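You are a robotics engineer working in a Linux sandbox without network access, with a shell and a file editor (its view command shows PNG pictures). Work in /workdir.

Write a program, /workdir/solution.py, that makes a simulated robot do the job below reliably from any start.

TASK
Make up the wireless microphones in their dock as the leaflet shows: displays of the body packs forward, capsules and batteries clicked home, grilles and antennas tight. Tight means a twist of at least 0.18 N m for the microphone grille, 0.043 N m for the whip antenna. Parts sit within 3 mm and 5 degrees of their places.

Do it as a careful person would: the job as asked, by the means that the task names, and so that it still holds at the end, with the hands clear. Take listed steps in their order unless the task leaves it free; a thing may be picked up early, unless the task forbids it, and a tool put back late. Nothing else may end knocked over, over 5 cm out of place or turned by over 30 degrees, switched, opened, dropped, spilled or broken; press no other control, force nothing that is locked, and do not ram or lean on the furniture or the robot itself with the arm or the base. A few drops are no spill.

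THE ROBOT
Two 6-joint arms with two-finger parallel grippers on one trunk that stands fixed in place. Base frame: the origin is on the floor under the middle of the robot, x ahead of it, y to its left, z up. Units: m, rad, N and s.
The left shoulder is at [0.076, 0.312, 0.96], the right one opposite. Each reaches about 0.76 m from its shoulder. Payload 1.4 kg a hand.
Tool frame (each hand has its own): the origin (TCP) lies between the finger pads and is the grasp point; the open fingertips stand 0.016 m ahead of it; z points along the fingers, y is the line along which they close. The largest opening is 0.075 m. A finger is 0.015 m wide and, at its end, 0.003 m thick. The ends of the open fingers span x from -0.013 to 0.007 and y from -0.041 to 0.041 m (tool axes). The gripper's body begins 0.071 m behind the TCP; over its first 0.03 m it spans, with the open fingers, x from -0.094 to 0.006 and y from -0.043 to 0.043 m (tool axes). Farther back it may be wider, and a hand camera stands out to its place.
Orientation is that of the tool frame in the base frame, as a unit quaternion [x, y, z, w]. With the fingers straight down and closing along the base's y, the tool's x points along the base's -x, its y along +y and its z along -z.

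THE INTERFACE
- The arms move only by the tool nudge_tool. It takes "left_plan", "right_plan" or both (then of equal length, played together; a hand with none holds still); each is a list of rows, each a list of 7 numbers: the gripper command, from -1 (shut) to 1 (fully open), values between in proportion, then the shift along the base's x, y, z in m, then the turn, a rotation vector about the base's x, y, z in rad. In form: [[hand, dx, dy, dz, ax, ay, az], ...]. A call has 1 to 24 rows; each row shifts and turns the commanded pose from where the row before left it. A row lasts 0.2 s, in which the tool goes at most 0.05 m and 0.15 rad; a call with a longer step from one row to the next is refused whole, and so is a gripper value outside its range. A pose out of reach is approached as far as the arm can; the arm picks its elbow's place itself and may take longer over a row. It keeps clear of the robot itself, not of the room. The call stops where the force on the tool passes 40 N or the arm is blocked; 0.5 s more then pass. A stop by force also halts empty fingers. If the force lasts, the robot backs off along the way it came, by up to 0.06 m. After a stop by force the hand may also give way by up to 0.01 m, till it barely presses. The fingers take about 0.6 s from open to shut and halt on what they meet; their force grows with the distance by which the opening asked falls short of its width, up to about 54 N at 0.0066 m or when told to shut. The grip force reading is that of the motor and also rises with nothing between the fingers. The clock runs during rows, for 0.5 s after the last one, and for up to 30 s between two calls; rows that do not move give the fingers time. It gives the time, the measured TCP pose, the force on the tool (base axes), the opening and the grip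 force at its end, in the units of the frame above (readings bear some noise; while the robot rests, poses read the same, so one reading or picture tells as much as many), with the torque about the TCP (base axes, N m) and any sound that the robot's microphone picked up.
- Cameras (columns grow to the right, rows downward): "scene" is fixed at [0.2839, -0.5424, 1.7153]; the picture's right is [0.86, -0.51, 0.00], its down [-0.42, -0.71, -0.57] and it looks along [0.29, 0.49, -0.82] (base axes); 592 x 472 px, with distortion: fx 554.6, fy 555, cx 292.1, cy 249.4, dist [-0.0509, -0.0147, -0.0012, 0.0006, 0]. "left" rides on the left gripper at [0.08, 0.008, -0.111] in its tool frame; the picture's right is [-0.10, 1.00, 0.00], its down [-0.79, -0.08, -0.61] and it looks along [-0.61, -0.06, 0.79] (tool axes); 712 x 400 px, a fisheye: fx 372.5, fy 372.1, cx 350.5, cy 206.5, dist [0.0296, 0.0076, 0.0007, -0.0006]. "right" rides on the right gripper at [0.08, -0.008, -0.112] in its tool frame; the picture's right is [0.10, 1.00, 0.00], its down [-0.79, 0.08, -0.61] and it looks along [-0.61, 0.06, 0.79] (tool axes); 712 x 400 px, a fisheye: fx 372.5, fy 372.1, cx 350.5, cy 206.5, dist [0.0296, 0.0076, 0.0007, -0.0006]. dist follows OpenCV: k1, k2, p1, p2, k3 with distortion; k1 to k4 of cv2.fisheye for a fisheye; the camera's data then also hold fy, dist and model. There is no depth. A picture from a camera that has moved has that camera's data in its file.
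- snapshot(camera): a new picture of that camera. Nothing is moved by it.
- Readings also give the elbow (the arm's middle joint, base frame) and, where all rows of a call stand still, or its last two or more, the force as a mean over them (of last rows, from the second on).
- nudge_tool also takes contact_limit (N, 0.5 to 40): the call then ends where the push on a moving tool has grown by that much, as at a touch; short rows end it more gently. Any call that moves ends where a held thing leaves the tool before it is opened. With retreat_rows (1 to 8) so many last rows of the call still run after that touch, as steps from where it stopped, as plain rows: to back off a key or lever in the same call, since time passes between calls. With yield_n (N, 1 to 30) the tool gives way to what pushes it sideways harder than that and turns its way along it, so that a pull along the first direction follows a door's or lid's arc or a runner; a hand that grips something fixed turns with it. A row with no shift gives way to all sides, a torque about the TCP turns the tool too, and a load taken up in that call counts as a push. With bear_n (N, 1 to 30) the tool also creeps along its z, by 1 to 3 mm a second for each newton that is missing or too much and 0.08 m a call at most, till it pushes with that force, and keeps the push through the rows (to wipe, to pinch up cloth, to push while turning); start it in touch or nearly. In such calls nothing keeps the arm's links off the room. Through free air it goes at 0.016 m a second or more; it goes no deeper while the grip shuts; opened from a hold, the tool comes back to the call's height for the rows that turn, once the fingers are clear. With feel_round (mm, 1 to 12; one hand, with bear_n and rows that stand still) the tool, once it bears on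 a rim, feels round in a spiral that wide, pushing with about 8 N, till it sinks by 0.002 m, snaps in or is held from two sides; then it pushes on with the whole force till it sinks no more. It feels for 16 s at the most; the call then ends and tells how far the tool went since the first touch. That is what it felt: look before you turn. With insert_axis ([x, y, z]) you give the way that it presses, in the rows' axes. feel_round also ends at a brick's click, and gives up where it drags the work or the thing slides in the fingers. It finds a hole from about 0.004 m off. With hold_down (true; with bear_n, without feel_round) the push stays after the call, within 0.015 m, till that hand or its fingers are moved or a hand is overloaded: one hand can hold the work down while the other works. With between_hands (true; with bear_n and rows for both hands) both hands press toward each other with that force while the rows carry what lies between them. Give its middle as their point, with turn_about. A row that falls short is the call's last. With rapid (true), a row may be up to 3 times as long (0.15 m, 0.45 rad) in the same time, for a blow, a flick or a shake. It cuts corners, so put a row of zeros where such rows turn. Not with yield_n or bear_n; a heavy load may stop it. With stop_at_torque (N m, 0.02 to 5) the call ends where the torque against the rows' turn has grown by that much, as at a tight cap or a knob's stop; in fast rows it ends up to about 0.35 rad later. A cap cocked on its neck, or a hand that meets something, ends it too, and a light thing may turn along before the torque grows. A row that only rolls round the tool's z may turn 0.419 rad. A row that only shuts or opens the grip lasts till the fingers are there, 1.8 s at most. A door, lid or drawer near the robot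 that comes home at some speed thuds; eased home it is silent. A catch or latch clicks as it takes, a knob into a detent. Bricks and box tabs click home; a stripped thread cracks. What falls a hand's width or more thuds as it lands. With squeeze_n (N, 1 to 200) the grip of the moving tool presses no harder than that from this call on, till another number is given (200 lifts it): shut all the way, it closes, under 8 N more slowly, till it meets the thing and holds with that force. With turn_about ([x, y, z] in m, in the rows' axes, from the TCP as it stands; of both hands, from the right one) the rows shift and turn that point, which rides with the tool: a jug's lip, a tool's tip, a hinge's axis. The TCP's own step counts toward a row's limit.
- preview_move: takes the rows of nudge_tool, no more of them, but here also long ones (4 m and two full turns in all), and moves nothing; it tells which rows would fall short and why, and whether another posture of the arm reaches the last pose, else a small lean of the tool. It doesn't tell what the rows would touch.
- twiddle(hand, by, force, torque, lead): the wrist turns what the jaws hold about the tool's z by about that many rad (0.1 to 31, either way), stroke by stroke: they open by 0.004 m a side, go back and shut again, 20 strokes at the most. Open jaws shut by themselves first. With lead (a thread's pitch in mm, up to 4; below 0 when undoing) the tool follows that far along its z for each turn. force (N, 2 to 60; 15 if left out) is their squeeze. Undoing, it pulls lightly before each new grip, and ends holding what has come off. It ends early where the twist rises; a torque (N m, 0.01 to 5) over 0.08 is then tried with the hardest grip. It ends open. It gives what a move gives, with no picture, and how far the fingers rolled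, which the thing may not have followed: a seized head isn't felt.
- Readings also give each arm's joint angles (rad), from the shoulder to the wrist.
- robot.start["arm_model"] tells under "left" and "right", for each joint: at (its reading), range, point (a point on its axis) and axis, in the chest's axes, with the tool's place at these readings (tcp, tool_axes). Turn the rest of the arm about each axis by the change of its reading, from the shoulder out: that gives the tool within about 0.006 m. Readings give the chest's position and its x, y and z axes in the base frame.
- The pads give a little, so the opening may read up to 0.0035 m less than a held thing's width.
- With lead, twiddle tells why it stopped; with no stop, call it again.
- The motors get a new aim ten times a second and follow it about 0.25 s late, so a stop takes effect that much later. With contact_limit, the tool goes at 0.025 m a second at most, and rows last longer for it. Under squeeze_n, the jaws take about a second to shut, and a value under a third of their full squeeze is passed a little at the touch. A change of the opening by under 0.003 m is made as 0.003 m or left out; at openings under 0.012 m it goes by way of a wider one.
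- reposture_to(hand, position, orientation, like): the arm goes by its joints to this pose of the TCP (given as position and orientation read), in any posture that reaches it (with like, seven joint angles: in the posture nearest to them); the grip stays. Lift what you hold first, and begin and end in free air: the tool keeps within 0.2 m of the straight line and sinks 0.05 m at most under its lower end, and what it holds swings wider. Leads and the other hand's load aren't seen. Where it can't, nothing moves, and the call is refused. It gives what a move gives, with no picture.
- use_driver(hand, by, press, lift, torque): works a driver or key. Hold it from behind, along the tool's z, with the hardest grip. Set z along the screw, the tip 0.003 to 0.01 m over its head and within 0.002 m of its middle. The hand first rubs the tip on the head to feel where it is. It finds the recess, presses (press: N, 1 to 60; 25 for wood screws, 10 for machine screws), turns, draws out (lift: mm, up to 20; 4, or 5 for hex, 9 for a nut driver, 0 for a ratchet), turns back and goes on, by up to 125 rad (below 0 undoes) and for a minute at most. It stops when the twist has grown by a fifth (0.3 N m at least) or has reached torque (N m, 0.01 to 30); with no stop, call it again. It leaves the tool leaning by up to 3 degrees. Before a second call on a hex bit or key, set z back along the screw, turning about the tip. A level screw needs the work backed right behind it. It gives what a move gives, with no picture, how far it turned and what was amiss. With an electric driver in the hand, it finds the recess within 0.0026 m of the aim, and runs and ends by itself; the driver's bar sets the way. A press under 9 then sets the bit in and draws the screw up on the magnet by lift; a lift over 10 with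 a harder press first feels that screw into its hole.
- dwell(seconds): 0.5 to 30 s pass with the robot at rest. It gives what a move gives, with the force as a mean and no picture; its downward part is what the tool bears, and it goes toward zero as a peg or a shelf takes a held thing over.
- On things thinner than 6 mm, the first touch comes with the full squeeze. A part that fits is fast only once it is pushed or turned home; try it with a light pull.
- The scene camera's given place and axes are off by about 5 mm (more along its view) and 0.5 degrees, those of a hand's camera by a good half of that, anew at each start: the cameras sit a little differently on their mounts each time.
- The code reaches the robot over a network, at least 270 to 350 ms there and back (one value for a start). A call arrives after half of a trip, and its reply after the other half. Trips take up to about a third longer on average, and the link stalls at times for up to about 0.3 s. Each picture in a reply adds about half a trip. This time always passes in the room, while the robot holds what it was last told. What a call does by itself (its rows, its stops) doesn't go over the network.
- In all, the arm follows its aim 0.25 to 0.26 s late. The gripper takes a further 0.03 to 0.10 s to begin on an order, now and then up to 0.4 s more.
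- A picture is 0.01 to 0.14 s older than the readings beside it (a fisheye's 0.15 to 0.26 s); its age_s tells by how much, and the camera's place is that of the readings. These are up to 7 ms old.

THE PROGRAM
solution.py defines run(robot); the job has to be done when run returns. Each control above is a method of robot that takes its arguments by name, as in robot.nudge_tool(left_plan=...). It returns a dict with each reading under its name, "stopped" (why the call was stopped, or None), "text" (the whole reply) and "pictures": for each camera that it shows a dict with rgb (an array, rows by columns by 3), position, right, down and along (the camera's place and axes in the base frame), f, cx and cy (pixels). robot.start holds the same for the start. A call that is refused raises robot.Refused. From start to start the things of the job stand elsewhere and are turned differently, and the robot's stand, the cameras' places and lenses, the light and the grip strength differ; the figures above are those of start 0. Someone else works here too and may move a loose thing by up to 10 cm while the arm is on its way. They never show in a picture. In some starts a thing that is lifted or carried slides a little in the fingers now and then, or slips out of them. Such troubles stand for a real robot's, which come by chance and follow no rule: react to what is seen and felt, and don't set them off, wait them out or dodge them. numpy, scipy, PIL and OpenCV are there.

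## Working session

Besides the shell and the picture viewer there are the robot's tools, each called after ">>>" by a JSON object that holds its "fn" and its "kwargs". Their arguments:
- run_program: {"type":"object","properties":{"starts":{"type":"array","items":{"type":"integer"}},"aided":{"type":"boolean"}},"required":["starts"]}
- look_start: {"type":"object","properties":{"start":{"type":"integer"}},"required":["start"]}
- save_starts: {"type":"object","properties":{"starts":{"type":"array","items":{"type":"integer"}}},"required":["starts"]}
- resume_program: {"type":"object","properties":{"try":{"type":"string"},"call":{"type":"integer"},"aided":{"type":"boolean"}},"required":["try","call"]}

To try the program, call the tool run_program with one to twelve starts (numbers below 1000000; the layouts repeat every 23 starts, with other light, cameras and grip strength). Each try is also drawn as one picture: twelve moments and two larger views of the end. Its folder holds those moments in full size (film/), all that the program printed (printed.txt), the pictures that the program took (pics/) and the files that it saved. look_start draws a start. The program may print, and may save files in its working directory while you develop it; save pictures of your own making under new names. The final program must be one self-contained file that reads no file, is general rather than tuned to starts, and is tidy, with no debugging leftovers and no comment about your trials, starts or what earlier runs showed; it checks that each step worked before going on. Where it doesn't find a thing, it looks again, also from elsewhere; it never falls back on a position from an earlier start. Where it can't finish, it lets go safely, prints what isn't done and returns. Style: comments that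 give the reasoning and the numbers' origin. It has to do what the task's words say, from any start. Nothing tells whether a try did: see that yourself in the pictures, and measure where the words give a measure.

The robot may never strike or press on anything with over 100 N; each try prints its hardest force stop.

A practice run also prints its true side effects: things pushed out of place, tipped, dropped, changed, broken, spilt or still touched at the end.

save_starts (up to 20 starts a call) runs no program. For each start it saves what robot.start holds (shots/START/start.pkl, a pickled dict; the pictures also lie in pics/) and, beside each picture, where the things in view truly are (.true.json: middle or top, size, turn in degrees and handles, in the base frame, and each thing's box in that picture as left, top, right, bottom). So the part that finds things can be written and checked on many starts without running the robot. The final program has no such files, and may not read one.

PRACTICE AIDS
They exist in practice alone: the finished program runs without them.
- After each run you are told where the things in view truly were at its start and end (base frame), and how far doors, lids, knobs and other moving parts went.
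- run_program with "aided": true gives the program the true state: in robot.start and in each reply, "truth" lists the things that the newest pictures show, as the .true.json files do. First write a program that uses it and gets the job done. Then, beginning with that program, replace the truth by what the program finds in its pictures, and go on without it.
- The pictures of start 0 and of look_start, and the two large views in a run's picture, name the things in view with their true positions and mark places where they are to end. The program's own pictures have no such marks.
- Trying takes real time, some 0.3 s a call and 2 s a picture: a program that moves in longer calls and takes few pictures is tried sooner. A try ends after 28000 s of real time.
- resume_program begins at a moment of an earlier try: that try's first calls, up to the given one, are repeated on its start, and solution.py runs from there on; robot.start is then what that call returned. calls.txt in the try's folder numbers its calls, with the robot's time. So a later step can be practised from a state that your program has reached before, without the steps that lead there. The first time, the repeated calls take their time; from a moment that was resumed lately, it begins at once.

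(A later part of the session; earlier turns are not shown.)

```bash
cd /workdir && cat dev/ed.py && export OPENBLAS_NUM_THREADS=1 PYTHONPATH=$PYTHONPATH:dev && python3 - <<'E'
from ed import edit
edit('src/e_sight.py',
('''    """Whether a fallen part rests on a curve or an edge, so that its height and tilt are not exactly known."""
    return shape in (GRILLE, ANTENNA) and T[2, 2] < 0.9 and place(T, shape.centre)[2] > TABLE_Z + 0.01
''','''    """Whether a fallen part rests on a curve or on another thing, so that its height and tilt are not exactly known."""
    flat = shift(0, 0, TABLE_Z) @ np.array(RESTS.get(shape, [UPRIGHT]) + FALLS.get(shape, []) * (shape is not GRILLE))
    return not np.all(np.abs(np.abs(flat[:, 2]) - np.abs(T[2])) < [0.06, 0.06, 0.06, 4 * MM], 1).any()
'''),
('''    def guesses(self, canvas, thing, outline):
''','''    def near(self, thing, point):
        return [t for t in self.things if t is not thing and t.shape.distance(place(inverse(t.T), point)) < thing.shape.radius + 0.015]

    def gaps(self, thing, poses):
        """For a stack of poses of a thing: its least gap to the table, to the other things, and to either on its freest side.

        A thing at rest touches something on all sides of its middle.
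        """
        points = place(poses, thing.shape.skin)
        to_table = points[..., 2] - TABLE_Z
        to_others = np.min([to_table + 1] + [t.shape.distance(place(inverse(t.T), points)) for t in self.near(thing, points.mean((0, 1)))], 0)
        sides = np.moveaxis((points - points.mean(1, keepdims=True)) @ rot_z(np.arange(0, 360, 30) * DEG)[:, :3, 0].T, -1, 0) > 0
        return to_table.min(1), to_others.min(1), np.where(sides, np.minimum(to_table, to_others), 1).min(2).max(0)

    def propped(self, canvas, thing, T):
        """The best pose of a part that looks much as if it had the pose T, but may lean or lie on other things.

        Poses are tilted and slid along the line of sight by chance. Those that fit the colours and could be at rest breed.
        """
        shape, poses = thing.shape, T[None]
        for step in np.geomspace(1, 0.05, 14):
            poses, chance = np.resize(poses, (240, 4, 4)), step * self.rng.normal(size=(7, 240))
            middles = place(poses, [shape.centre])[:, 0]
            slides = 0.15 * shape.radius * chance[:3].T + 0.015 * chance[3, :, None] * unit(canvas.view.eye - middles)
            poses = shift(middles + slides) @ rot_x(chance[4] / 2) @ rot_y(chance[5] / 2) @ rot_z(chance[6] / 4) @ shift(-middles) @ poses
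            to_table, to_others, freest = self.gaps(thing, poses)
            least = np.minimum(to_table, to_others)
            poses = shift(0, 0, -least) @ poses
            unrest = np.maximum(freest, to_others) - least
            poses = poses[np.argsort(-canvas.rate(shape, poses, 150).evidence * np.exp(-unrest / (0.015 + 0.03 * step)))[:20]]
        return poses[0]

    def guesses(self, canvas, thing, outline):
'''),
('''        for holder in self.all(HOLDER) if shape is ANTENNA else []:
            holes = holder.T @ ANTENNA_HOLES
            guesses += [(1.5, T, holder) for T in holes[allowed(holes[:, :2, 3])]]
            guesses += [(0.9, T, None) for rest in PROPPED * thing.fell for T in canvas.search(
                shape, rest, lambda xy: allowed(xy) & (np.linalg.norm(xy - holder.middle[:2], axis=1) < 0.14), self.rng)]
        return guesses
''','''        for holder in self.all(HOLDER) if shape is ANTENNA else []:
            holes = holder.T @ ANTENNA_HOLES
            guesses += [(1.5, T, holder) for T in holes[allowed(holes[:, :2, 3])]]
        if not thing.fell or shape in LARGE:
            return guesses
        # A pose on the table says nothing of a part that lies on the holder, since that would hide it.
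        rough = [T for _, T, parent in guesses if not parent]
        for holder, rest in product(self.all(HOLDER), rests):
            rough += list(canvas.search(shape, shift(0, 0, HOLDER.size[2]) @ rest,
                                        lambda xy: allowed(xy) & (np.linalg.norm(xy - holder.middle[:2], axis=1) < 0.12), self.rng))
        rough = np.reshape([T for T in rough if self.near(thing, place(T, shape.centre))], (-1, 4, 4))
        rating = canvas.rate(shape, rough)
        worth = rating.evidence * (rating.match > 0.4)
        return guesses + [(0.9, self.propped(canvas, thing, turned_round(shape, rough[k], angle)), None)
                          for k in np.argsort(-worth)[:2] if worth[k] > 10 for angle in (0, np.pi)]
'''),
('''    def borne(self, shape, T):
        """Whether a pose is possible. An antenna that isn't flat on the table has to touch the holder."""
        apart = min((HOLDER.distance(place(inverse(holder.T) @ T, shape.skin)).min() for holder in self.all(HOLDER)), default=1)
        return shape is not ANTENNA or (apart > -3 * MM and (apart < 3 * MM or not perched(shape, T)))
''','''    def borne(self, thing, T):
        """Whether a fallen part can lie in a pose: outside all else, and flat on the table unless something holds it up."""
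        if not thing.fell or thing.shape in LARGE + [GRILLE]:
            return True
        _, to_others, freest = self.gaps(thing, T[None])
        return to_others > -4 * MM and (max(to_others, freest) < 4 * MM or not perched(thing.shape, T))
'''),
('''            play = spread_of(0.4, 0.7) if parent else RESTING * 4 + np.array([1, 1, 0, 0, 0, 0]) * 0.02 * shape.radius
''','''            play = spread_of(0.4, 0.7) if parent else RESTING * 4 + np.array([1, 1, 0, 0, 0, 0]) * 0.02 * shape.radius
            if not parent and shape is not GRILLE and perched(shape, T):
                play = np.maximum(play, PERCHED)
'''),
('''            middle = place(T, (0, 0, 24 * MM) if shape is ANTENNA else shape.centre)  # of what shows by its colour
''',''),
('''attempt(odds, shift(middle) @ rot_z(angle) @ shift(-middle) @ T, parent)''','''attempt(odds, turned_round(shape, T, angle), parent)'''),
('''(parent or self.borne(shape, T))''','''(parent or self.borne(thing, T))'''),
('''spread_of(0.8, 1.8) if perched''','''PERCHED if perched'''),
('''REACH, CELL = 0.8, 0.01
''','''PERCHED = spread_of(0.8, 1.8)
REACH, CELL = 0.8, 0.01
'''))
edit('src/b_shapes.py',
('''# An antenna that drops as it is lifted may lie on its holder, or lean on that with its whip or with its thick end.
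PROPPED = [lying(22.1), lying(6.4, 9 * DEG), lying(24.6, -14 * DEG), lying(32, -19 * DEG)]
''',''),
('''def resting(shape, rest, xy, heading):''','''def turned_round(shape, T, angle):
    """A pose turned about the vertical through the middle of what shows by its colour."""
    middle = place(T, (0, 0, 24 * MM) if shape is ANTENNA else shape.centre)
    return shift(middle) @ rot_z(angle) @ shift(-middle) @ T


def resting(shape, rest, xy, heading):'''))
E
SRC=dev/src_061 python3 dev/t80.py; cp view/a.png view/b.png; python3 dev/t80.py
```

```text
def edit(p,*pairs):
    p=p if p.startswith('/') else '/workdir/'+p
    s=open(p).read()
    for a,b in pairs:
        assert s.count(a)==1,(s.count(a),a)
        s=s.replace(a,b)
    open(p,'w').write(s)
def between(p,a,b,new):
    p=p if p.startswith('/') else '/workdir/'+p
    s=open(p).read(); i=s.index(a); j=s.index(b,i) if b else len(s)
    open(p,'w').write(s[:i]+new+s[j:])

## 173 109 [0.449, -0.319, 0.758]: [0.46 104/72 e8] [0.43 104/74 e7] [0.14 104/85 e10] [0.24 104/73 e7] [0.46 90/75 e11] [0.46 104/73 e8] [0.46 104/73 e9] [0.39 104/73 e7] [0.46 104/72 e9] 
## 174 110 [0.425, -0.313, 0.759]: [0.43 109/-165 e6] [0.27 104/-170 e7] [0.30 104/-161 e9] [0.46 g10o0] [0.43 109/-165 e5] [0.43 104/-169 e8] [0.44 109/-165 e6] [0.43 90/-166 e10] 
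## 176 81 [0.362, -0.365, 0.755]: [0.47 81/-110 e4] [0.47 81/-110 e4] [0.47 81/-110 e4] [0.22 90/-105 e10] [0.49 81/-110 e4] [0.18 81/-110 e4] 
## 180 90 [0.527, -0.207, 0.749]: [0.25 90/-52 e7] [0.20 90/-51 e6] [0.17 90/-52 e6] 
## 181 90 [0.446, -0.145, 0.764]: [0.45 g9o0] [0.47 90/-168 e2] [0.41 109/-169 e6] [0.45 g9o0] [0.47 109/-174 e5] [0.43 109/-166 e6] 
## 181 90 [0.493, -0.13, 0.765]: [0.48 109/-174 e49] [0.47 109/-167 e53] [0.44 109/-170 e50] [0.46 109/-166 e53] [0.48 109/-175 e49] [0.47 109/-167 e53] 0.39125569361560747

## 173 109 [0.449, -0.319, 0.758]: [0.46 106/72 e8] [0.43 106/73 e7] [0.14 109/73 e10] [0.24 108/72 e7] [0.46 105/73 e8] [0.46 106/72 e8] [0.46 105/73 e8] [0.39 105/73 e7] [0.46 105/72 e9] 
## 174 110 [0.425, -0.313, 0.759]: [0.43 108/-165 e6] [0.27 110/-164 e6] [0.30 g14o10] [0.46 g9o0] [0.43 110/-165 e6] [0.43 109/-165 e7] [0.44 107/-165 e5] [0.43 106/-165 e5] 
## 176 81 [0.362, -0.365, 0.755]: [0.47 83/-110 e5] [0.47 83/-110 e4] [0.47 84/-110 e5] [0.22 90/-105 e10] [0.49 83/-109 e5] [0.18 81/-110 e4] 
## 180 90 [0.527, -0.207, 0.749]: [0.25 90/-52 e7] [0.20 90/-51 e6] [0.17 90/-52 e6] 
## 181 90 [0.446, -0.145, 0.764]: [0.45 g9o0] [0.47 96/-170 e3] [0.41 109/-168 e7] [0.45 g9o0] [0.47 97/-170 e3] [0.43 105/-167 e6] 
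## 181 90 [0.493, -0.13, 0.765]: [0.48 97/-170 e50] [0.47 108/-167 e52] [0.44 102/-170 e51] [0.46 105/-167 e51] [0.48 98/-171 e50] [0.47 108/-167 e52] 0.5128466228269181
```

View /workdir/view/a.png

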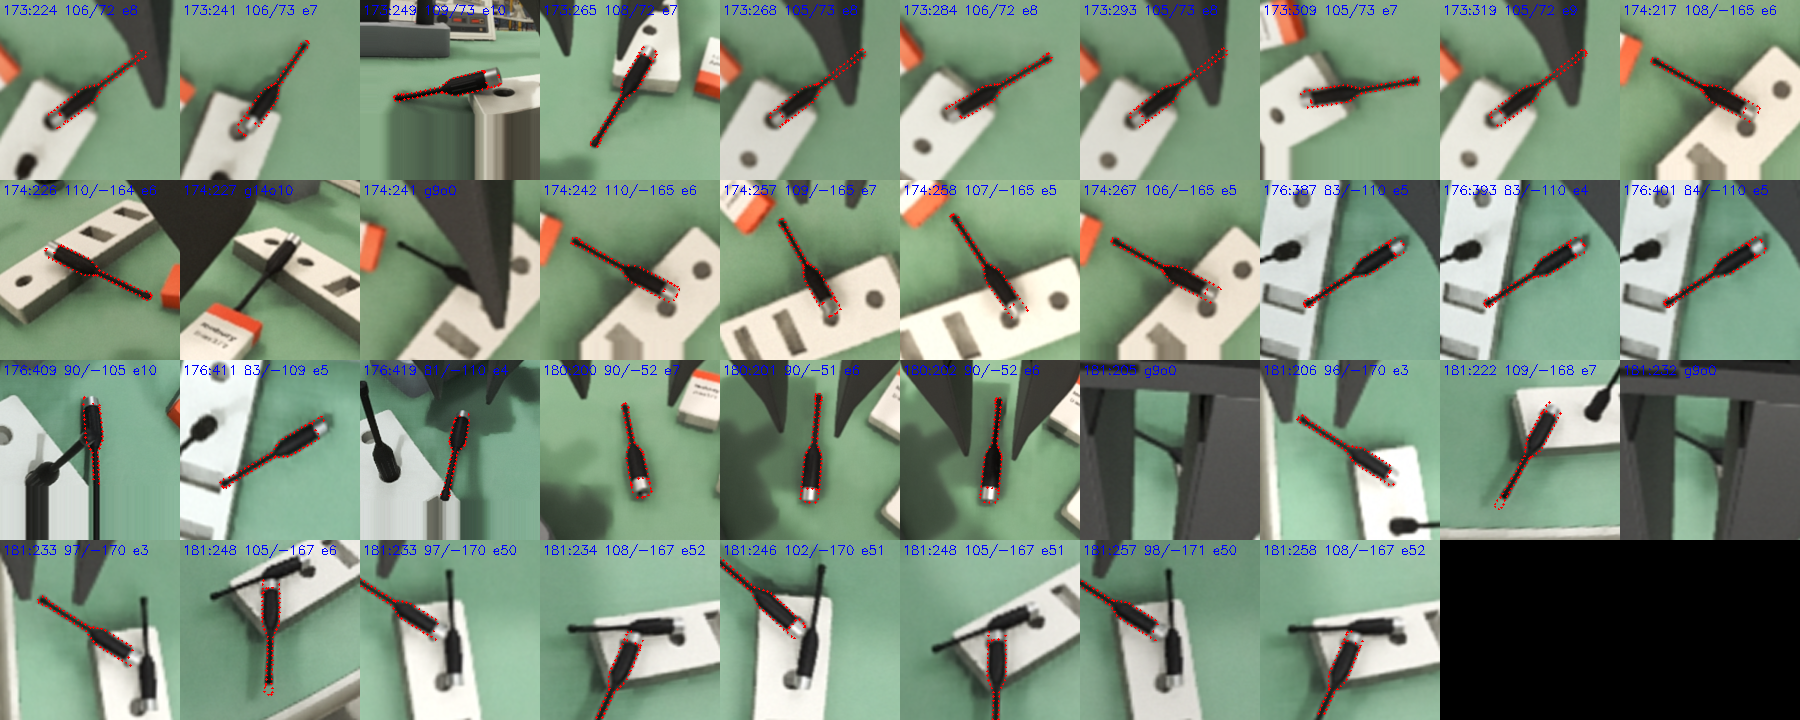

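```bash
cd /workdir && cat runs/061_start214/pics/2051_right.json; echo; grep -n "^2051\|^2050\|^ *205[01]" runs/061_start214/calls.txt | cut -c1-300; sed -n 1,140p src/d_arm.py; cat dev/full.py dev/build.sh dev/final.sh
```

```text
{"position": [0.4127, -0.2094, 1.2006], "right": [-0.7715, -0.6336, -0.0567], "down": [-0.6213, 0.7697, -0.1468], "along": [0.1366, -0.0781, -0.9876], "f": 372.5, "cx": 350.5, "cy": 206.5, "fy": 372.1, "dist": [0.0296, 0.0076, 0.0007, -0.0006], "model": "fisheye", "age_s": 0.232}
2050:2050 3654.9 s nudge_tool
2051:2051 3655.2 s snapshot


# ----------------------------------------------------------------------------
# An arm: where it truly is, and how to bring it to a true pose
# ----------------------------------------------------------------------------
WIDEST = 0.075
STIFFNESS = np.array([80.0, 80.0, 80.0, 10.0, 10.0, 10.0])  # N m / rad
HAND_MASS_AT = np.array([-0.04, 0.0, -0.11])
PLAY = spread_of(0.5, 0.1)  # what the arm's error model leaves unexplained
# Postures of the left arm; the right one's are their mirror images. At home it is out of the scene
# camera's sight and above the leaflet; from the overviews its camera covers its half of the table.
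HOME = np.array([0.8, -0.2, 1.7, 1.3, 0.0, 0.0])
OVERVIEWS = np.array([[-0.6, 0.2, 1.6, 1.2, 0.8, 1.6], [-0.4, -0.2, 1.8, 1.2, 0.2, 1.8],
                      [-0.7, 0.0, 1.55, 1.3, 0.0, 0.0], [0.3, 0.4, 1.1, 1.3, 0.4, 1.8]])
MIRROR = {'left': np.ones(6), 'right': np.array([-1, 1, 1, 1, -1, -1])}


class Trouble(Exception):
    """A step didn't go as planned; look again and start it anew."""


class NoWay(Trouble):
    """No plan was found. Only a new look could change that."""


def levers(side, q, at=HAND_MASS_AT):
    """The torque on each joint per newton that bears down at a point of the tool."""
    shoulder, elbow, pitch, wrist, tool = arm_frames(side, q)
    point = tool[..., :3, :3] @ at + tool[..., :3, 3]
    joints = ((shoulder, 1, 1), (elbow, 1, 1), (pitch, 1, 1), (wrist, 0, -1), (wrist, 2, 1))
    torques = [sign * np.sum(f[..., :3, axis] * np.cross(UP, point - f[..., :3, 3]), -1) for f, axis, sign in joints]
    return np.stack([0 * torques[0]] + torques, -1)


class Lag:
    """How far each joint comes to rest from its command (rad), learnt from every free move.

    Weight that the motors don't allow for pulls it one way; friction, which grows with the load on the
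    joint, holds it back either way. The first guesses come from moving each joint to and fro.
    """
    PASSING = np.array([1.0, 2.5, 2.5, 2.5, 1.5, 1.5]) * MM
    SCATTER = np.array([1.0, 2.5, 2.5, 3.0, 2.0, 2.0]) * MM  # joints stick and slip

    def __init__(self, side):
        self.side, self.estimate = side, Estimate()
        add = lambda spread, mean=0: self.estimate.add(np.array(spread) * MM, np.array(mean) * MM)
        self.fixed, self.droop = add([1, 5, 6, 4, 2, 1], [0, -5, 2, -1, 0, 0]), add([0, 15, 20, 40, 40, 40])
        self.rub = add([1, 2, 2, 2, 1.2, 1.2], [3.5, 6, 4, 4, 4, 4.5])
        self.rub_loaded = add([0, 5, 6, 15, 15, 10], [0, 18, 6, 20, 10, 0])
        self.passing, self.weight = self.estimate.add(self.PASSING), add([0])
        self.drift = self.estimate.add(spread_of(2, 0.3))

    def rates(self, q, lean):
        H, lever = np.zeros((6, len(self.estimate.x))), levers(self.side, q)
        H[:, self.fixed] = H[:, self.passing] = np.eye(6)
        H[:, self.droop], H[:, self.rub], H[:, self.rub_loaded] = np.diag(lever), np.diag(lean), np.diag(lean * abs(lever))
        H[:, self.weight] = (jacobian(self.side, q)[2] / STIFFNESS)[:, None]
        return H

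    def at(self, q, lean):
        return self.rates(q, lean) @ self.estimate.x

    def learn(self, q, lean, lag, travelled):
        """The robot's aim slowly drifts from the sum of all rows, which looks like lag too. Gives the new drift."""
        H = self.rates(q, lean)
        H[:, self.drift], self.estimate.x[self.drift] = np.linalg.pinv(jacobian(self.side, q), 0.005), 0
        self.estimate.fade(self.passing, np.exp(-0.1 - travelled / 0.3), self.PASSING)
        self.estimate.loosen(self.drift, spread_of(0.15, 0.025) * np.sqrt(0.1 + travelled))
        self.estimate.observe(H, lag, self.SCATTER, credible=8)  # beyond that, the hand has more likely touched something
        return self.estimate.x[self.drift]

    def carry(self, newtons):
        self.estimate.reset(self.weight, [0.4 * newtons], newtons)


class Arm:
    """Also a frame of the estimate: the tool as it truly lies.

    The readings come from the motors. Against pictures, the true tool follows from them to about half a
    millimetre with a shifted and tilted base, an offset and some backlash in each joint, and a sag
    that grows with the torque on it. The means and spreads below are those found so; the filter
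    learns the rest from each picture.
    """

    shape = None

    def __init__(self, robot, side, estimate):
        self.robot, self.side, self.estimate = robot, side, estimate
        self.base = Frame(estimate, None, shift(BASE[side]) @ rot_y(-0.015), spread_of((10, 6, 5), (0.3, 0.4, 0.4)))
        self.offset = estimate.add(np.array([10, 10, 10, 45, 40, 35]) * MM)
        self.backlash = estimate.add(np.full(6, 0.6 * MM), np.array([-2.1, -0.4, 0, 0, -1.0, -0.8]) * MM)
        self.sag = estimate.add(np.array([0, 8, 15, 25, 30, 5]) * MM, np.array([0, 23, 0, 60, 105, 0]) * MM)
        self.tip = estimate.add(spread_of(1.0, 0.2))
        self.play = estimate.add(PLAY)
        self.lean, self.lag = np.zeros(6), Lag(side)
        self.grip, self.load, self.q, self.partner, self.heard = 1.0, None, None, None, ''
        self.take(robot.start)
        self.home, self.goal, self.command = HOME * MIRROR[side], self.q, self.q
        self.aim, self.aim_unsure = self.read, False
        self.reserve = 0.0  # room that the robot has been found to want round itself beyond the usual
        self.lens = robot.start['pictures'][side]
        self.mount = inverse(self.read) @ camera_pose(self.lens)
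        self.camera = Frame(estimate, self, self.mount, spread_of(2.5, 0.35))

    def take(self, reply):
        """Note the readings of a reply."""
        side = self.side
        angles, mirror = reply[side + '_joint angles'], 1 if side == 'left' else -1
        self.angles = np.array([-mirror * angles[0], angles[1], angles[3], angles[4],
                                mirror * (angles[5] - np.pi / 2), -mirror * angles[6]])
        self.time, self.width = reply['time'], reply[side + '_width']
        self.force = np.array(reply[side + '_contact_force'])
        self.torque = np.array(reply[side + '_wrist_torque'])
        self.set_read(pose(Rotation.from_quat(reply[side + '_orientation']).as_matrix(), reply[side + '_position']))

    def set_read(self, read):
        """Joint angles from both kinds of reading: the pose alone fixes a stretched elbow poorly."""
        J = jacobian(self.side, self.angles)
        weight = np.array([1 / 0.1] * 3 + [1 / 0.5] * 3) ** 2
        miss = gap(read, tool_at(self.side, self.angles))
        q = self.angles + np.linalg.solve(J.T @ (J * weight[:, None]) + np.eye(6) / 2.0 ** 2, J.T @ (weight * miss))
        if self.q is not None:
            self.estimate.fade(self.play, np.exp(-np.linalg.norm(q - self.q) / 0.4), PLAY)
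        self.read, self.q = read, q

    def bend(self, q):
        x = self.estimate.x
        return x[self.offset] + x[self.backlash] * self.lean + x[self.sag] * levers(self.side, q)

    def ends(self):
        x = self.estimate.x
        return self.base.T @ shift(-BASE[self.side]), small_move(x[self.tip] + x[self.play])

    def tool(self, q):
        """The true tool pose at these joint readings."""
        return self.frames(q)[-1]

    def joints(self, T):
        """The joint readings at which the tool truly has this pose."""
        base, tip = self.ends()
def run(robot):
    job = Job(Spy(robot)); job.work()
    builtins.print('t=%.0f calls=%d looks=%d undone=%s' % (job.world.robot.t, job.world.robot.n, LOOKS[0], [s.name for s in job.seats if not s.done]))
#!/bin/sh
cd /workdir; cat src/[a-y]_*.py dev/dbg.py "$@" > solution.py; python3 -m py_compile solution.py
#!/bin/sh
cd /workdir; cat dev/head.py src/[a-y]_*.py dev/tail.py | grep -v '# DEV$' > solution.py; python3 -m py_compile solution.py && python3 dev/lint.py solution.py; wc -l solution.py
```

```bash
cd /workdir && export OPENBLAS_NUM_THREADS=1 PYTHONPATH=$PYTHONPATH:dev && cat > dev/t90.py <<'E'
# replay 214's last pictures
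from offline import *
G=load(); globals().update(G)
import builtins,time; G['print']=lambda *a,**k:None; print=builtins.print
from PIL import Image
def pic(f):
    p=json.load(open(f[:-3]+'json')); p['rgb']=np.array(Image.open(f).convert('RGB')); return p
fs=[f for f in sorted(glob.glob('runs/061_start214/pics/*.png')) if int(os.path.basename(f).split('_')[0])>=2046 and len(os.path.basename(f).split('_')[0])==4]
r=Fake(7); r.start['pictures']['scene']=pic(fs[0]); job=Job(r); w=job.world
def put(shape,T):
    x=next(x for x in w.lost if x.shape is shape); w.lost.remove(x); w.things.append(x); x.rest_on(None,T,RESTING); return x
d=put(DOCK,resting(DOCK,UPRIGHT,(.58,-.043),98*DEG)); d.seat=job.dock; d.shake(2); put(HOLDER,resting(HOLDER,UPRIGHT,(.43,-.336),-90*DEG)).shake(2)
for s in job.seats[1:14]:
    x=put(s.shape,np.eye(4)); x.rest_on(s.base,s.home,s.fit.play); x.seat=s
b=next(x for x in w.lost if x.shape is BATTERY); b.fell=True
ims=[]
for f in fs[:int(sys.argv[1])]:
    side=f.split('_')[-1][:-4]; p=pic(f); r.snapshot=lambda camera:{'pictures':{camera:p}}
    arm=next((a for a in w.arms if a.side==side),None)
    for a in w.arms:
        a.angles=joints_for(a.side,camera_pose(p)@inverse(a.mount)) if a is arm else a.home; a.width=.052
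        if a is not arm: a.set_read(tool_at(a.side,a.home))
    if len(sys.argv)>2: w.forget(b)
    t0=time.time(); seen=w.look(arm)
    s='%s %.1fs '%(f[-14:-4],time.time()-t0)
    if b in w.things:
        s+='%s up %s d%.2f %s'%((b.middle-[.478,-.293,.758])*1e3,np.arcsin(b.T[2,:3])/DEG,np.linalg.norm(w.view.eye-b.middle),np.array(seen.get(b,(0,0)))*[1,100])
    print(s)
E
python3 dev/t90.py 22 > /tmp/a.txt & python3 dev/t90.py 22 f; wait; cat /tmp/a.txt
```

```text
2046_scene 2.9s [ 1.  -5.1  9.5] up [-55.8  31.9  10.9] d1.29 [23.8 89.3]
2051_right 1.8s [ 1.2  0.4 -0.3] up [ 3.2 71.5 18.2] d0.46 [ 52.7 100. ]
2054_right 1.5s [ 1.1  1.1 -0.1] up [ 1.8 72.1 17.8] d0.46 [ 53. 100.]
2061_right 1.6s [1.1 0.2 0.2] up [ 0.2 71.4 18.6] d0.19 [147.   99.3]
2064_scene 1.4s [ 0.9 -1.5  2.9] up [-13.6  70.   14.4] d1.29 [22.2 96.2]
2067_right 2.3s [ 7.5 -2.3 -0.3] up [ 0.9 71.3 18.7] d0.25 [95.9 98.9]
2070_scene 1.4s [15.4  4.9 -9. ] up [-0. 90. -0.] d1.31 [17.4 65.8]
2075_right 1.5s [ 4.4 -0.1 -0.4] up [ 2.5 72.3 17.5] d0.46 [ 52. 100.]
2078_right 1.4s [ 3.8  0.8 -0.3] up [ 1.5 72.1 17.8] d0.46 [ 51. 100.]
2083_scene 1.3s [ 0.7 -0.4  1.2] up [-3.1 72.7 17. ] d1.30 [22.2 98.1]
2088_right 1.5s [ 4.1 -0.1 -0.5] up [ 2.1 72.2 17.6] d0.46 [ 51. 100.]
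2091_right 1.5s [ 3.7  0.9 -0.3] up [ 1.5 72.4 17.5] d0.46 [ 51. 100.]
2098_right 1.5s [-1.4 -0.9  0.7] up [ 0.2 71.2 18.8] d0.19 [151. 100.]
2102_right 2.8s 
2105_scene 1.4s [ 0.6 -1.6  2.4] up [-12.   70.5  15.2] d1.30 [21.2 96. ]
2108_right 2.0s [ 6.  -2.4  0. ] up [ 0.8 71.1 18.9] d0.25 [ 93.7 100. ]
2111_scene 1.3s [ 0.3 -0.8  1.1] up [-2.6 72.3 17.5] d1.30 [ 22.2 100. ]
2116_right 1.6s [ 4.2 -0.9 -0.4] up [ 2.9 71.6 18.2] d0.47 [ 50.6 100. ]
2119_right 1.5s [3.6 0.4 0.6] up [-0.8 72.6 17.4] d0.46 [ 49. 100.]
2124_scene 1.4s [ 0.5 -1.4  2. ] up [-11.1  70.5  15.8] d1.30 [ 21.2 100. ]
2127_right 2.0s 
2130_scene 1.4s [ 0.6 -0.2  1. ] up [-1.9 72.7 17.2] d1.30 [ 22. 100.]
2046_scene 2.9s [ 1.  -5.1  9.5] up [-55.8  31.9  10.9] d1.29 [23.8 89.3]
2051_right 2.0s [ 1.3  0.3 -0.4] up [ 2.8 71.5 18.3] d0.46 [ 52.9 100. ]
2054_right 0.4s [1.1 0.7 0. ] up [ 2.1 71.6 18.3] d0.46 [ 56. 100.]
2061_right 1.5s [ 1.4  0.3 -0.1] up [ 0.6 71.5 18.5] d0.19 [146. 100.]
2064_scene 0.3s [ 1.4  0.4 -0.1] up [ 0.6 71.5 18.5] d1.30 [22.6 98.1]
2067_right 0.4s [ 6.1 -1.5  0.3] up [ 0.6 70.7 19.3] d0.25 [94.4 98.9]
2070_scene 0.3s [ 3.8 -0.7  0.8] up [ 0.4 70.7 19.3] d1.30 [23.8 98.2]
2075_right 0.3s [ 3.4 -0.3  0.7] up [ 0.5 70.9 19.1] d0.46 [ 49.6 100. ]
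2078_right 0.3s [3.2 0.1 0.7] up [ 0.4 71.  19. ] d0.46 [ 53. 100.]
2083_scene 0.3s [2.9 0.1 0.7] up [ 0.4 71.1 18.9] d1.30 [24.2 98.2]
2088_right 0.3s [2.8 0.1 0.6] up [ 0.4 71.1 18.9] d0.46 [ 45.6 100. ]
2091_right 0.3s [2.7 0.3 0.7] up [ 0.4 71.3 18.7] d0.46 [ 53. 100.]
2098_right 0.4s [-1.7 -1.   0.7] up [ 0.1 71.1 18.9] d0.19 [151. 100.]
2102_right 1.5s [-1.4 -0.8  0.5] up [ 0.2 71.2 18.8] d0.16 [172.7  93.8]
2105_scene 0.3s [-0.6 -0.8  0.4] up [ 0.2 71.2 18.8] d1.30 [ 24.2 100. ]
2108_right 0.4s [ 4.3 -1.9  0.5] up [ 0.4 70.8 19.2] d0.25 [ 92.7 100. ]
2111_scene 0.3s [ 3.1 -1.3  0.9] up [ 0.2 70.8 19.2] d1.30 [ 22.8 100. ]
2116_right 0.4s [ 2.9 -1.   0.8] up [ 0.2 70.9 19.1] d0.46 [ 44.6 100. ]
2119_right 0.4s [ 2.7 -0.6  1. ] up [ 0.1 71.  19. ] d0.46 [ 51. 100.]
2124_scene 0.3s [ 2.4 -0.6  0.9] up [ 0.1 71.1 18.9] d1.30 [ 22.8 100. ]
2127_right 0.5s [4.3 3.4 0.5] up [ 0.  70.8 19.2] d0.20 [133. 100.]
2130_scene 0.3s [2.8 2.1 0.4] up [ 0.  70.8 19.2] d1.30 [24.2 98.2]
```

```bash
cd /workdir && export OPENBLAS_NUM_THREADS=1 PYTHONPATH=$PYTHONPATH:dev && python3 - <<'E'
from ed import edit
edit('src/g_skills.py',
('''            thing.root.grain = np.inf
            raise Trouble('the %s is not where''','''            thing.root.grain = np.inf
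            thing.fell |= self.failures > 0  # by now it is likelier to have been knocked over
            raise Trouble('the %s is not where'''))
E
cat > dev/props.py <<'E'
def run(robot):
    job = Job(Spy(robot)); CAP[0] = 1700
    seed = int(abs(robot.start['left_position'][0] * 1e4 + robot.start['pictures']['scene']['rgb'].sum()))
    rng = np.random.default_rng(seed); plain = Hands.travel; met = {}; busy = []
    def target(w, thing):
        r = thing.shape.radius; kind = rng.uniform()
        others = [t for t in w.things if t.parent is None and t.shape in (HANDLE, BATTERY, *RINGS) and t.middle[2] < .765]
        if kind < .6 or (kind > .8 and not others):
            return 'holder', place(w.all(HOLDER)[0].T, (rng.uniform(-.08, .08), rng.choice([-1, 1]) * (.028 + r * rng.uniform(-.3, .5)), .016))
        if kind < .8:
            return 'dock', place(w.all(DOCK)[0].T, (rng.uniform(-.15, .15), -(.05 + r * rng.uniform(.25, .5)), .046))
        t = others[rng.integers(len(others))]
        return t.name, t.middle * [1, 1, 2] + [*rng.normal(size=2) * .3 * r, -TABLE_Z]
    def travel(h, arm, q):
        w, thing = h.world, arm.load
        if thing and thing.shape is busy[-1].shape and met.get(thing.shape, 0) < 2 and w.all(HOLDER) and w.all(DOCK):
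            met[thing.shape] = met.get(thing.shape, 0) + 1
            for k in range(60):
                name, p = target(w, thing); b = BASE[arm.side]
                az = np.arctan2(*(p - b)[1::-1])
                tools = leaning(az + rng.uniform(-.4, .4, 300), rng.uniform(-.3, 1.3, 300)) @ rot_z(rng.uniform(-1.5, 1.5, 300) * (rng.uniform(size=300) < .7))
                P = tools @ thing.local; mid = place(P, [thing.shape.centre])[:, 0]; low = place(P, thing.shape.skin)[..., 2].min(1)
                tools = shift(p - np.c_[mid[:, :2], low - rng.uniform(.006, .02, 300)]) @ tools
                Q = arm.joints(tools); c = np.maximum(strain(Q), strain(arm.joints(tools @ shift(0, 0, -BACK_OFF)))) + 150 * (mid[:, 2] - low)
                if c.min() == NO: continue
                c[c < NO] += np.where(w.room(arm, Q[c < NO], min(arm.width + .016, WIDEST), loaded=True) > .004, 0, NO)
                if c.min() < NO and (route := w.route(arm, Q[c.argmin()])):
                    arm.follow(route); arm.open_to(min(arm.width + .016, WIDEST)); h.back_off(arm); arm.shut(30)
                    w.robot.snapshot(camera='scene')
                    print('INJECTED drop of', thing.name, 'on', name, tr(w, thing))
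                    job.loose = lambda seat, t=thing: [x for x in Job.loose(job, seat) if x is t or x.shape is not t.shape]
                    raise Trouble('(injected)')
        return plain(h, arm, q)
    Hands.travel = travel
    Job.screw = lambda job, seat: None
    global checkpoint; checkpoint = lambda *a: None
    for i in ((0, 1, 3, 5, 9) if seed % 5 < 2 else (0, 9, 13, 11, 1) if seed % 2 else (0, 10, 14, 12, 2)):
        busy.append(job.seats[i])
        if job.ready_for(job.seats[i]): job.attend_to(job.seats[i])
    job.clear_hands(put_down=True)
    builtins.print('t=%.0f calls=%d looks=%d done=%s' % (job.world.robot.t, job.world.robot.n, LOOKS[0], [s.name for s in job.seats if s.done]))
E
cat dev/dry.py; cat dev/t65.py; cat dev/fall.sh
```

```text
# kinematic dry run of the whole job from a surveyed state: python3 dev/dry.py [-v] [-fP] layouts...
import os; os.environ['OPENBLAS_NUM_THREADS']='1'
from fnd import *
import traceback
STARTS={n%23:n for n in (23,24,25,26,27,28,30,31,32,33,34,50,52,58,59,60,61,62,64,65,66,67,68,40)}
class DryRobot:
    class Refused(Exception): pass
    def __init__(s,start): s.start,s.n,s.t,s.truth,s.looks=start,0,0.,None,0
def surveyed(L):
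    """A job whose world is the replayed survey of layout L."""
    p=f'/workdir/dev/cache/{L}.pkl'
    if not os.path.exists(p):
        if L==17: w=World(Fake(17)); w.bare=pickle.load(open('/workdir/dev/cache/16.pkl','rb'))[3]
        else: w=replay(STARTS[L])
        things_from_truth(w,w.robot.truth) if w.lost else None
        for t in w.all(ANTENNA): t.parent or t.rest_on(w.all(HOLDER)[0],inverse(w.all(HOLDER)[0].T)@t.T,RESTING)
        st=dict(w.robot.start); st.pop('truth',None)
        pickle.dump((st,w.estimate.x,w.estimate.cov,w.bare,[(t.name,t.T,t.parent is not None) for t in w.things],[(a.base.T,) for a in w.arms]),open(p,'wb'))
    st,x,cov,bare,things,_=pickle.load(open(p,'rb')); job=Job(DryRobot(st)); w=job.world; w.bare=bare
    n=next(i for i in range(len(x)) if i==np.r_[np.arange(len(x))[w.arms[1].play]].max())+1
    w.estimate.x[:n]=x[:n]
    for name,T,on in sorted(things,key=lambda t:t[2]):
        t=next(t for t in w.lost if t.name==name); w.lost.remove(t); w.things.append(t); t.grain=0
        H=w.all(HOLDER)[0] if on else None
        t.rest_on(H,inverse(H.T)@T if on else T,RESTING)
    for a in w.arms: a.set_read(tool_at(a.side,a.home)); a.q=a.goal=a.command=a.home; a.aim=a.read
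    w.all(DOCK)[0].seat=job.dock; job.dock.done=True
    return job,w
def seat_it(w,seat,thing):
    thing.seat=seat; thing.rest_on(seat.below.part,seat.home,seat.fit.play); seat.done=True
S=type('S',(),dict(w=None,p=0,rng=None,log=[],hidden={},v=False))
def note(*a,**k):
    s=' '.join(map(str,a))
    if S.v: print(s) if not s.startswith(('   stroke sq','   hop','   set in','   lowered','   seen','   creep','   result','CHECK')) else 0
    elif (not s.startswith((' ','==','CHECK')) or s.startswith(('  relocate','  drag l','  drag rig'))) and s not in S.log: S.log.append(s[:24] if 'reloc' in s else s)
def d_look(w,arm=None):
    w.robot.t+=1.5; w.robot.n+=1; w.robot.looks+=1
    view=w.view=View(arm.lens if arm else w.robot.start['pictures']['scene'],(arm.camera if arm else w.scene).T)
    for t,T in list(S.hidden.items()):
        if view.shows(view.project(T[:3,3])) and arm:
            del S.hidden[t]
            if t in w.lost: w.lost.remove(t); w.things.append(t)
            t.rest_on(None,T,RESTING)
    return {t:(50,.9) for t in w.things if w.in_view(view,t)}
def d_play(a,rows,**o): a.robot.t+=.2*len(rows)+.9*(len(rows)//24+1); a.robot.n+=len(rows)//24+1
def put(a,q): a.q=a.goal=np.array(q); a.read=tool_at(a.side,a.q)
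def d_follow(a,path,speed=1.,push=None,free=True,rest=0):
    P=np.vstack([a.q,path]); d_play(a,a.rows(path,speed,push)); w=S.w
    if free:
        fine=np.vstack([np.linspace(p,q,int(abs(q-p).max()/.03)+2) for p,q in zip(P,P[1:])])
        r=np.concatenate([w.room(a,fine[k:k+100],a.width) for k in range(0,len(fine),100)])
        if r.min()<min(-.002,r[0]-.001): 
            q=fine[r.argmin()][None]; who=max([None]+w.things,key=lambda t:w.room(a,q,a.width,instead={t:None})[0])
            note('HIT %s %.0f at %d/%d in %s'%(who and who.name,r.min()*1e3,r.argmin(),len(r),'<'.join('%s'%f.name for f in traceback.extract_stack()[-2:-6:-1])))
    put(a,path[-1])
    if a.load and len(P)>1 and abs(P[-1]-P[0]).max()>.3 and S.rng.random()<S.p and not a.load.seat:
        t=a.load; c=w.places(t); T=c[S.rng.integers(len(c))]; S.hidden[t]=T; a.width=0; note('(slip %s)'%t.name)
    elif free and S.rng.random()<S.p/30: note('(held back)'); raise Trouble('injected')
def d_trim(a,change): d_play(a,[0,0]); put(a,a.q+change)
def d_open(a,width): a.grip=float(np.clip(2*width/WIDEST-1,-1,1)); a.width=min(width,WIDEST); d_play(a,[0]*3); a.torque=np.zeros(3); a.partner.torque=np.zeros(3)
def d_shut(a,sq): a.grip=-1.; a.width=a.width if a.load else 0; d_play(a,[0]*6)
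def d_grip(h,a,t,width,sq,excess=0):
    a.shut(sq); a.width=width-.002; a.torque=np.array([0,0,.05+.4*(sq>20)])
def d_press(h,a,tool,point,travel): a.robot.t+=15; put(a,a.joints(tool)); return True
def stub():
    G['print']=note; G['checkpoint']=lambda *a:0
    World.look=d_look; Arm.follow,Arm.trim,Arm.open_to,Arm.shut,Arm.play_rows=d_follow,d_trim,d_open,d_shut,d_play
    Hands.grip=d_grip; Fitter.press=d_press
if __name__=='__main__':
    stub(); S.v='-v' in sys.argv; S.p=next((float(a[2:]) for a in sys.argv if a.startswith('-f')),0)
    first=next((int(a[2:]) for a in sys.argv if a.startswith('-s')),0)
    for L in (int(a) for a in sys.argv[1:] if a[0]!='-'):
        job,w=surveyed(L); S.w,S.log,S.hidden,S.rng=w,[],{},np.random.default_rng(L+int(S.p*1000)); t0=time.process_time()
        for seat in job.seats[1:first]: seat_it(w,seat,min(job.loose(seat),key=lambda t:np.linalg.norm(t.middle-seat.at(0)[:3,3])))
        try: job.work()
        except Exception: S.log.append('CRASH '+" ; ".join(l.strip() for l in traceback.format_exc().splitlines() if "^^" not in l)[-500:])
        print('L%d cpu %.0f t %.0f looks %d:'%(L,time.process_time()-t0,w.robot.t,w.robot.looks),' | '.join(S.log),flush=True)
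# every fall pose must be recoverable: t65.py seed count seatindex..
from dry import *
stub(); seed,count=int(sys.argv[1]),int(sys.argv[2]); rng=np.random.default_rng(seed)
for i in map(int,sys.argv[3:]):
  for c in range(count):
    L=int(rng.choice([0,1,3,5,6,7,8,9,10,11,12,13,14,15,16,18,19,20,21,22]))
    job,w=surveyed(L); S.w,S.log,S.hidden,S.rng=w,[],{},rng; t0=time.process_time()
    for seat in job.seats[1:i]: seat_it(w,seat,min(job.loose(seat),key=lambda t:np.linalg.norm(t.middle-seat.at(0)[:3,3])))
    seat=job.seats[i]; t=job.loose(seat)[0]; rests=[r for r in RESTS.get(t.shape,[]) if r is not UPRIGHT]+FALLS.get(t.shape,[]); k=c%len(rests)
    a,b=t.middle,seat.at(0)[:3,3]
    while True:
        p=a+rng.uniform(0,.8)*(b-a)+rng.normal(size=3)*.05; T=resting(t.shape,rests[k],p,rng.uniform(0,7))
        if nearest(place(T,t.shape.skin)[None],np.zeros(len(t.shape.skin)),[(x.shape,x.T) for x in w.things if x is not t])[0]>.001 and p[0]>.27: break
    t.rest_on(None,T,RESTING); t.fell=True
    try: job.attend_to(seat)
    except Exception: S.log.append('CRASH '+" ; ".join(l.strip() for l in traceback.format_exc().splitlines() if "^^" not in l)[-500:])
    print('ok  ' if seat.done else 'FAIL','L%d %s pose %d at %s h%.0f cpu %.0f t %.0f:'%(L,seat.name,k,(p[:2]*1e3).round(),np.arctan2(T[1,2],T[0,2])/DEG,time.process_time()-t0,w.robot.t),' | '.join(s[:50] for s in S.log),flush=True)
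#!/bin/sh
cd /workdir; export OPENBLAS_NUM_THREADS=1
L=${@:-23 24 25 26 27 28 30 31 32 33 34 50 52 58 59 60 61 62 64 65 66 67 68}; L=$(echo $L | tr ' ' '\n'); A=$(echo "$L" | awk 'NR%2'); B=$(echo "$L" | awk 'NR%2==0')
python3 dev/fnd.py $A > /tmp/o1 2>&1 & python3 dev/fnd.py $B > /tmp/o2 2>&1; wait; cat /tmp/o1 /tmp/o2 | grep -v "^   register" | sort -n | cut -c1-220
```

```bash
cd /workdir && export OPENBLAS_NUM_THREADS=1 PYTHONPATH=$PYTHONPATH:dev && cat > dev/t91.py <<'E'
# propped poses must be recoverable: t91.py seed count seatindex..
from dry import *
stub(); seed,count=int(sys.argv[1]),int(sys.argv[2]); rng=np.random.default_rng(seed)
def random_prop(w,t):
    rests=RESTS.get(t.shape,[UPRIGHT])[:1] if t.shape not in PACKS else FALLEN_PACK[:2]
    while True:
        H=w.all(HOLDER if rng.random()<.75 else DOCK)[0]; h=H.shape.size/2
        p=place(H.T,(rng.uniform(-1,1)*h[0],rng.choice([-1,1] if H.shape is HOLDER else [-1])*(h[1]+t.shape.radius*rng.uniform(-.3,.6)),0))
        T=resting(t.shape,rests[rng.integers(len(rests))],p,rng.uniform(0,7)); m=place(T,t.shape.centre); N=3000
        P=shift(m+np.outer(rng.uniform(0,.03,N),UP))@rot_x(rng.normal(size=N)*.4)@rot_y(rng.normal(size=N)*.4)@shift(-m)@T
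        a,b,c=w.gaps(t,P); e=np.maximum(np.maximum(b,c),-np.minimum(a,b))+.05*place(P,[t.shape.centre])[:,0,2]-.05*TABLE_Z
        if e.min()<.002: return H.name,P[e.argmin()]
for i in map(int,sys.argv[3:]):
  for c in range(count):
    L=int(rng.choice([0,1,3,5,6,7,8,9,11,12,13,14,15,16,18,19,20,21,22]))
    job,w=surveyed(L); S.w,S.log,S.hidden,S.rng=w,[],{},rng; t0=time.process_time()
    for seat in job.seats[1:i]: seat_it(w,seat,min(job.loose(seat),key=lambda t:np.linalg.norm(t.middle-seat.at(0)[:3,3])))
    seat=job.seats[i]; t=job.loose(seat)[0]; job.loose=lambda s:[t] if t.seat is None else []
    on,T=random_prop(w,t); t.rest_on(None,T,PERCHED); t.fell=True
    try: job.attend_to(seat)
    except Exception: S.log.append('CRASH '+" ; ".join(l.strip() for l in traceback.format_exc().splitlines() if "^^" not in l)[-500:])
    print('ok  ' if seat.done else 'FAIL','L%d %s on %s up %s cpu %.0f t %.0f:'%(L,seat.name,on,np.arcsin(T[2,:3])/DEG,time.process_time()-t0,w.robot.t),' | '.join(s[:60] for s in S.log),flush=True)
E
timeout 560 python3 dev/t91.py 1 8 13 9 > /tmp/a.txt 2>&1 & timeout 560 python3 dev/t91.py 2 4 1 3 5 11; wait; cat /tmp/a.txt
```

```text
ok   L19 CH1 handle on holder up [-85.7   4.    1.5] cpu 4 t 84: 
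ok   L3 CH1 handle on holder up [-69.4  14.2  14.6] cpu 2 t 55: 
ok   L22 CH1 handle on holder up [-77.3   6.1  11.1] cpu 3 t 54: 
ok   L19 CH1 handle on holder up [-64.6  25.4  -1. ] cpu 2 t 50: 
ok   L15 CH1 red ring on holder up [-23.3 -35.5  45.4] cpu 2 t 47: 
ok   L7 CH1 red ring on holder up [ 29.8 -15.9  55.4] cpu 1 t 49: 
ok   L8 CH1 red ring on holder up [-11.3 -49.1  38.6] cpu 1 t 48: 
ok   L12 CH1 red ring on holder up [-34.1  14.2  52.2] cpu 2 t 49: 
ok   L3 CH1 capsule on holder up [-88.5   0.9  -1.2] cpu 14 t 107: 
FAIL L9 CH1 capsule on holder up [-71.4  -3.2  18.2] cpu 100 t 48: CH1 capsule: no grasp brings it to its place
ok   L14 CH1 capsule on holder up [-88.    0.1   2. ] cpu 6 t 66: 
ok   L11 CH1 capsule on holder up [-41.1 -33.8  30.5] cpu 37 t 149:   drag right tilt 30 roll 59 [16.8  0.5 34.1] [-20.7  77.3  
ok   L21 CH3 antenna on holder up [-74.7 -15.2   1.5] cpu 11 t 331: 
ok   L0 CH3 antenna on holder up [-70.5  15.9  11. ] cpu 6 t 392: 
ok   L13 CH3 antenna on holder up [-66.4  -0.7  23.6] cpu 10 t 328: 
ok   L11 CH3 antenna on holder up [-47.4 -42.2  -4.8] cpu 9 t 337: 
ok   L11 CH3 battery on holder up [-7.7 69.7 18.7] cpu 21 t 142: 
ok   L16 CH3 battery on holder up [-18.   67.  -13.8] cpu 18 t 131: 
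ok   L19 CH3 battery on holder up [-5.8 72.8 16.1] cpu 21 t 137: 
ok   L19 CH3 battery on holder up [ 18.   68.2 -11.9] cpu 20 t 137: 
ok   L18 CH3 battery on holder up [-11.1  77.8  -4.9] cpu 16 t 142: 
ok   L18 CH3 battery on holder up [64.5 22.6 11.1] cpu 16 t 137: 
ok   L0 CH3 battery on holder up [ 11.7  74.2 -10.5] cpu 13 t 133: 
ok   L18 CH3 battery on holder up [ 5.1 74.3 14.8] cpu 16 t 143: 
ok   L5 CH3 black pack on holder up [  5.8  67.5 -21.7] cpu 21 t 180: 
ok   L1 CH3 black pack on holder up [-8.3 69.3 18.8] cpu 11 t 103: 
ok   L9 CH3 black pack on holder up [-10.3 -69.1  18. ] cpu 5 t 52: 
ok   L6 CH3 black pack on holder up [ -7.8  61.6 -27.2] cpu 22 t 143: 
ok   L1 CH3 black pack on holder up [  7.1 -73.7 -14.5] cpu 9 t 101: 
ok   L11 CH3 black pack on holder up [-7.3 77.8 -9.7] cpu 20 t 138: 
ok   L0 CH3 black pack on holder up [  2.8 -79.3  10.3] cpu 22 t 137:   relocate beige pack []
ok   L3 CH3 black pack on holder up [  1.9 -87.9  -0.8] cpu 18 t 131: 
```

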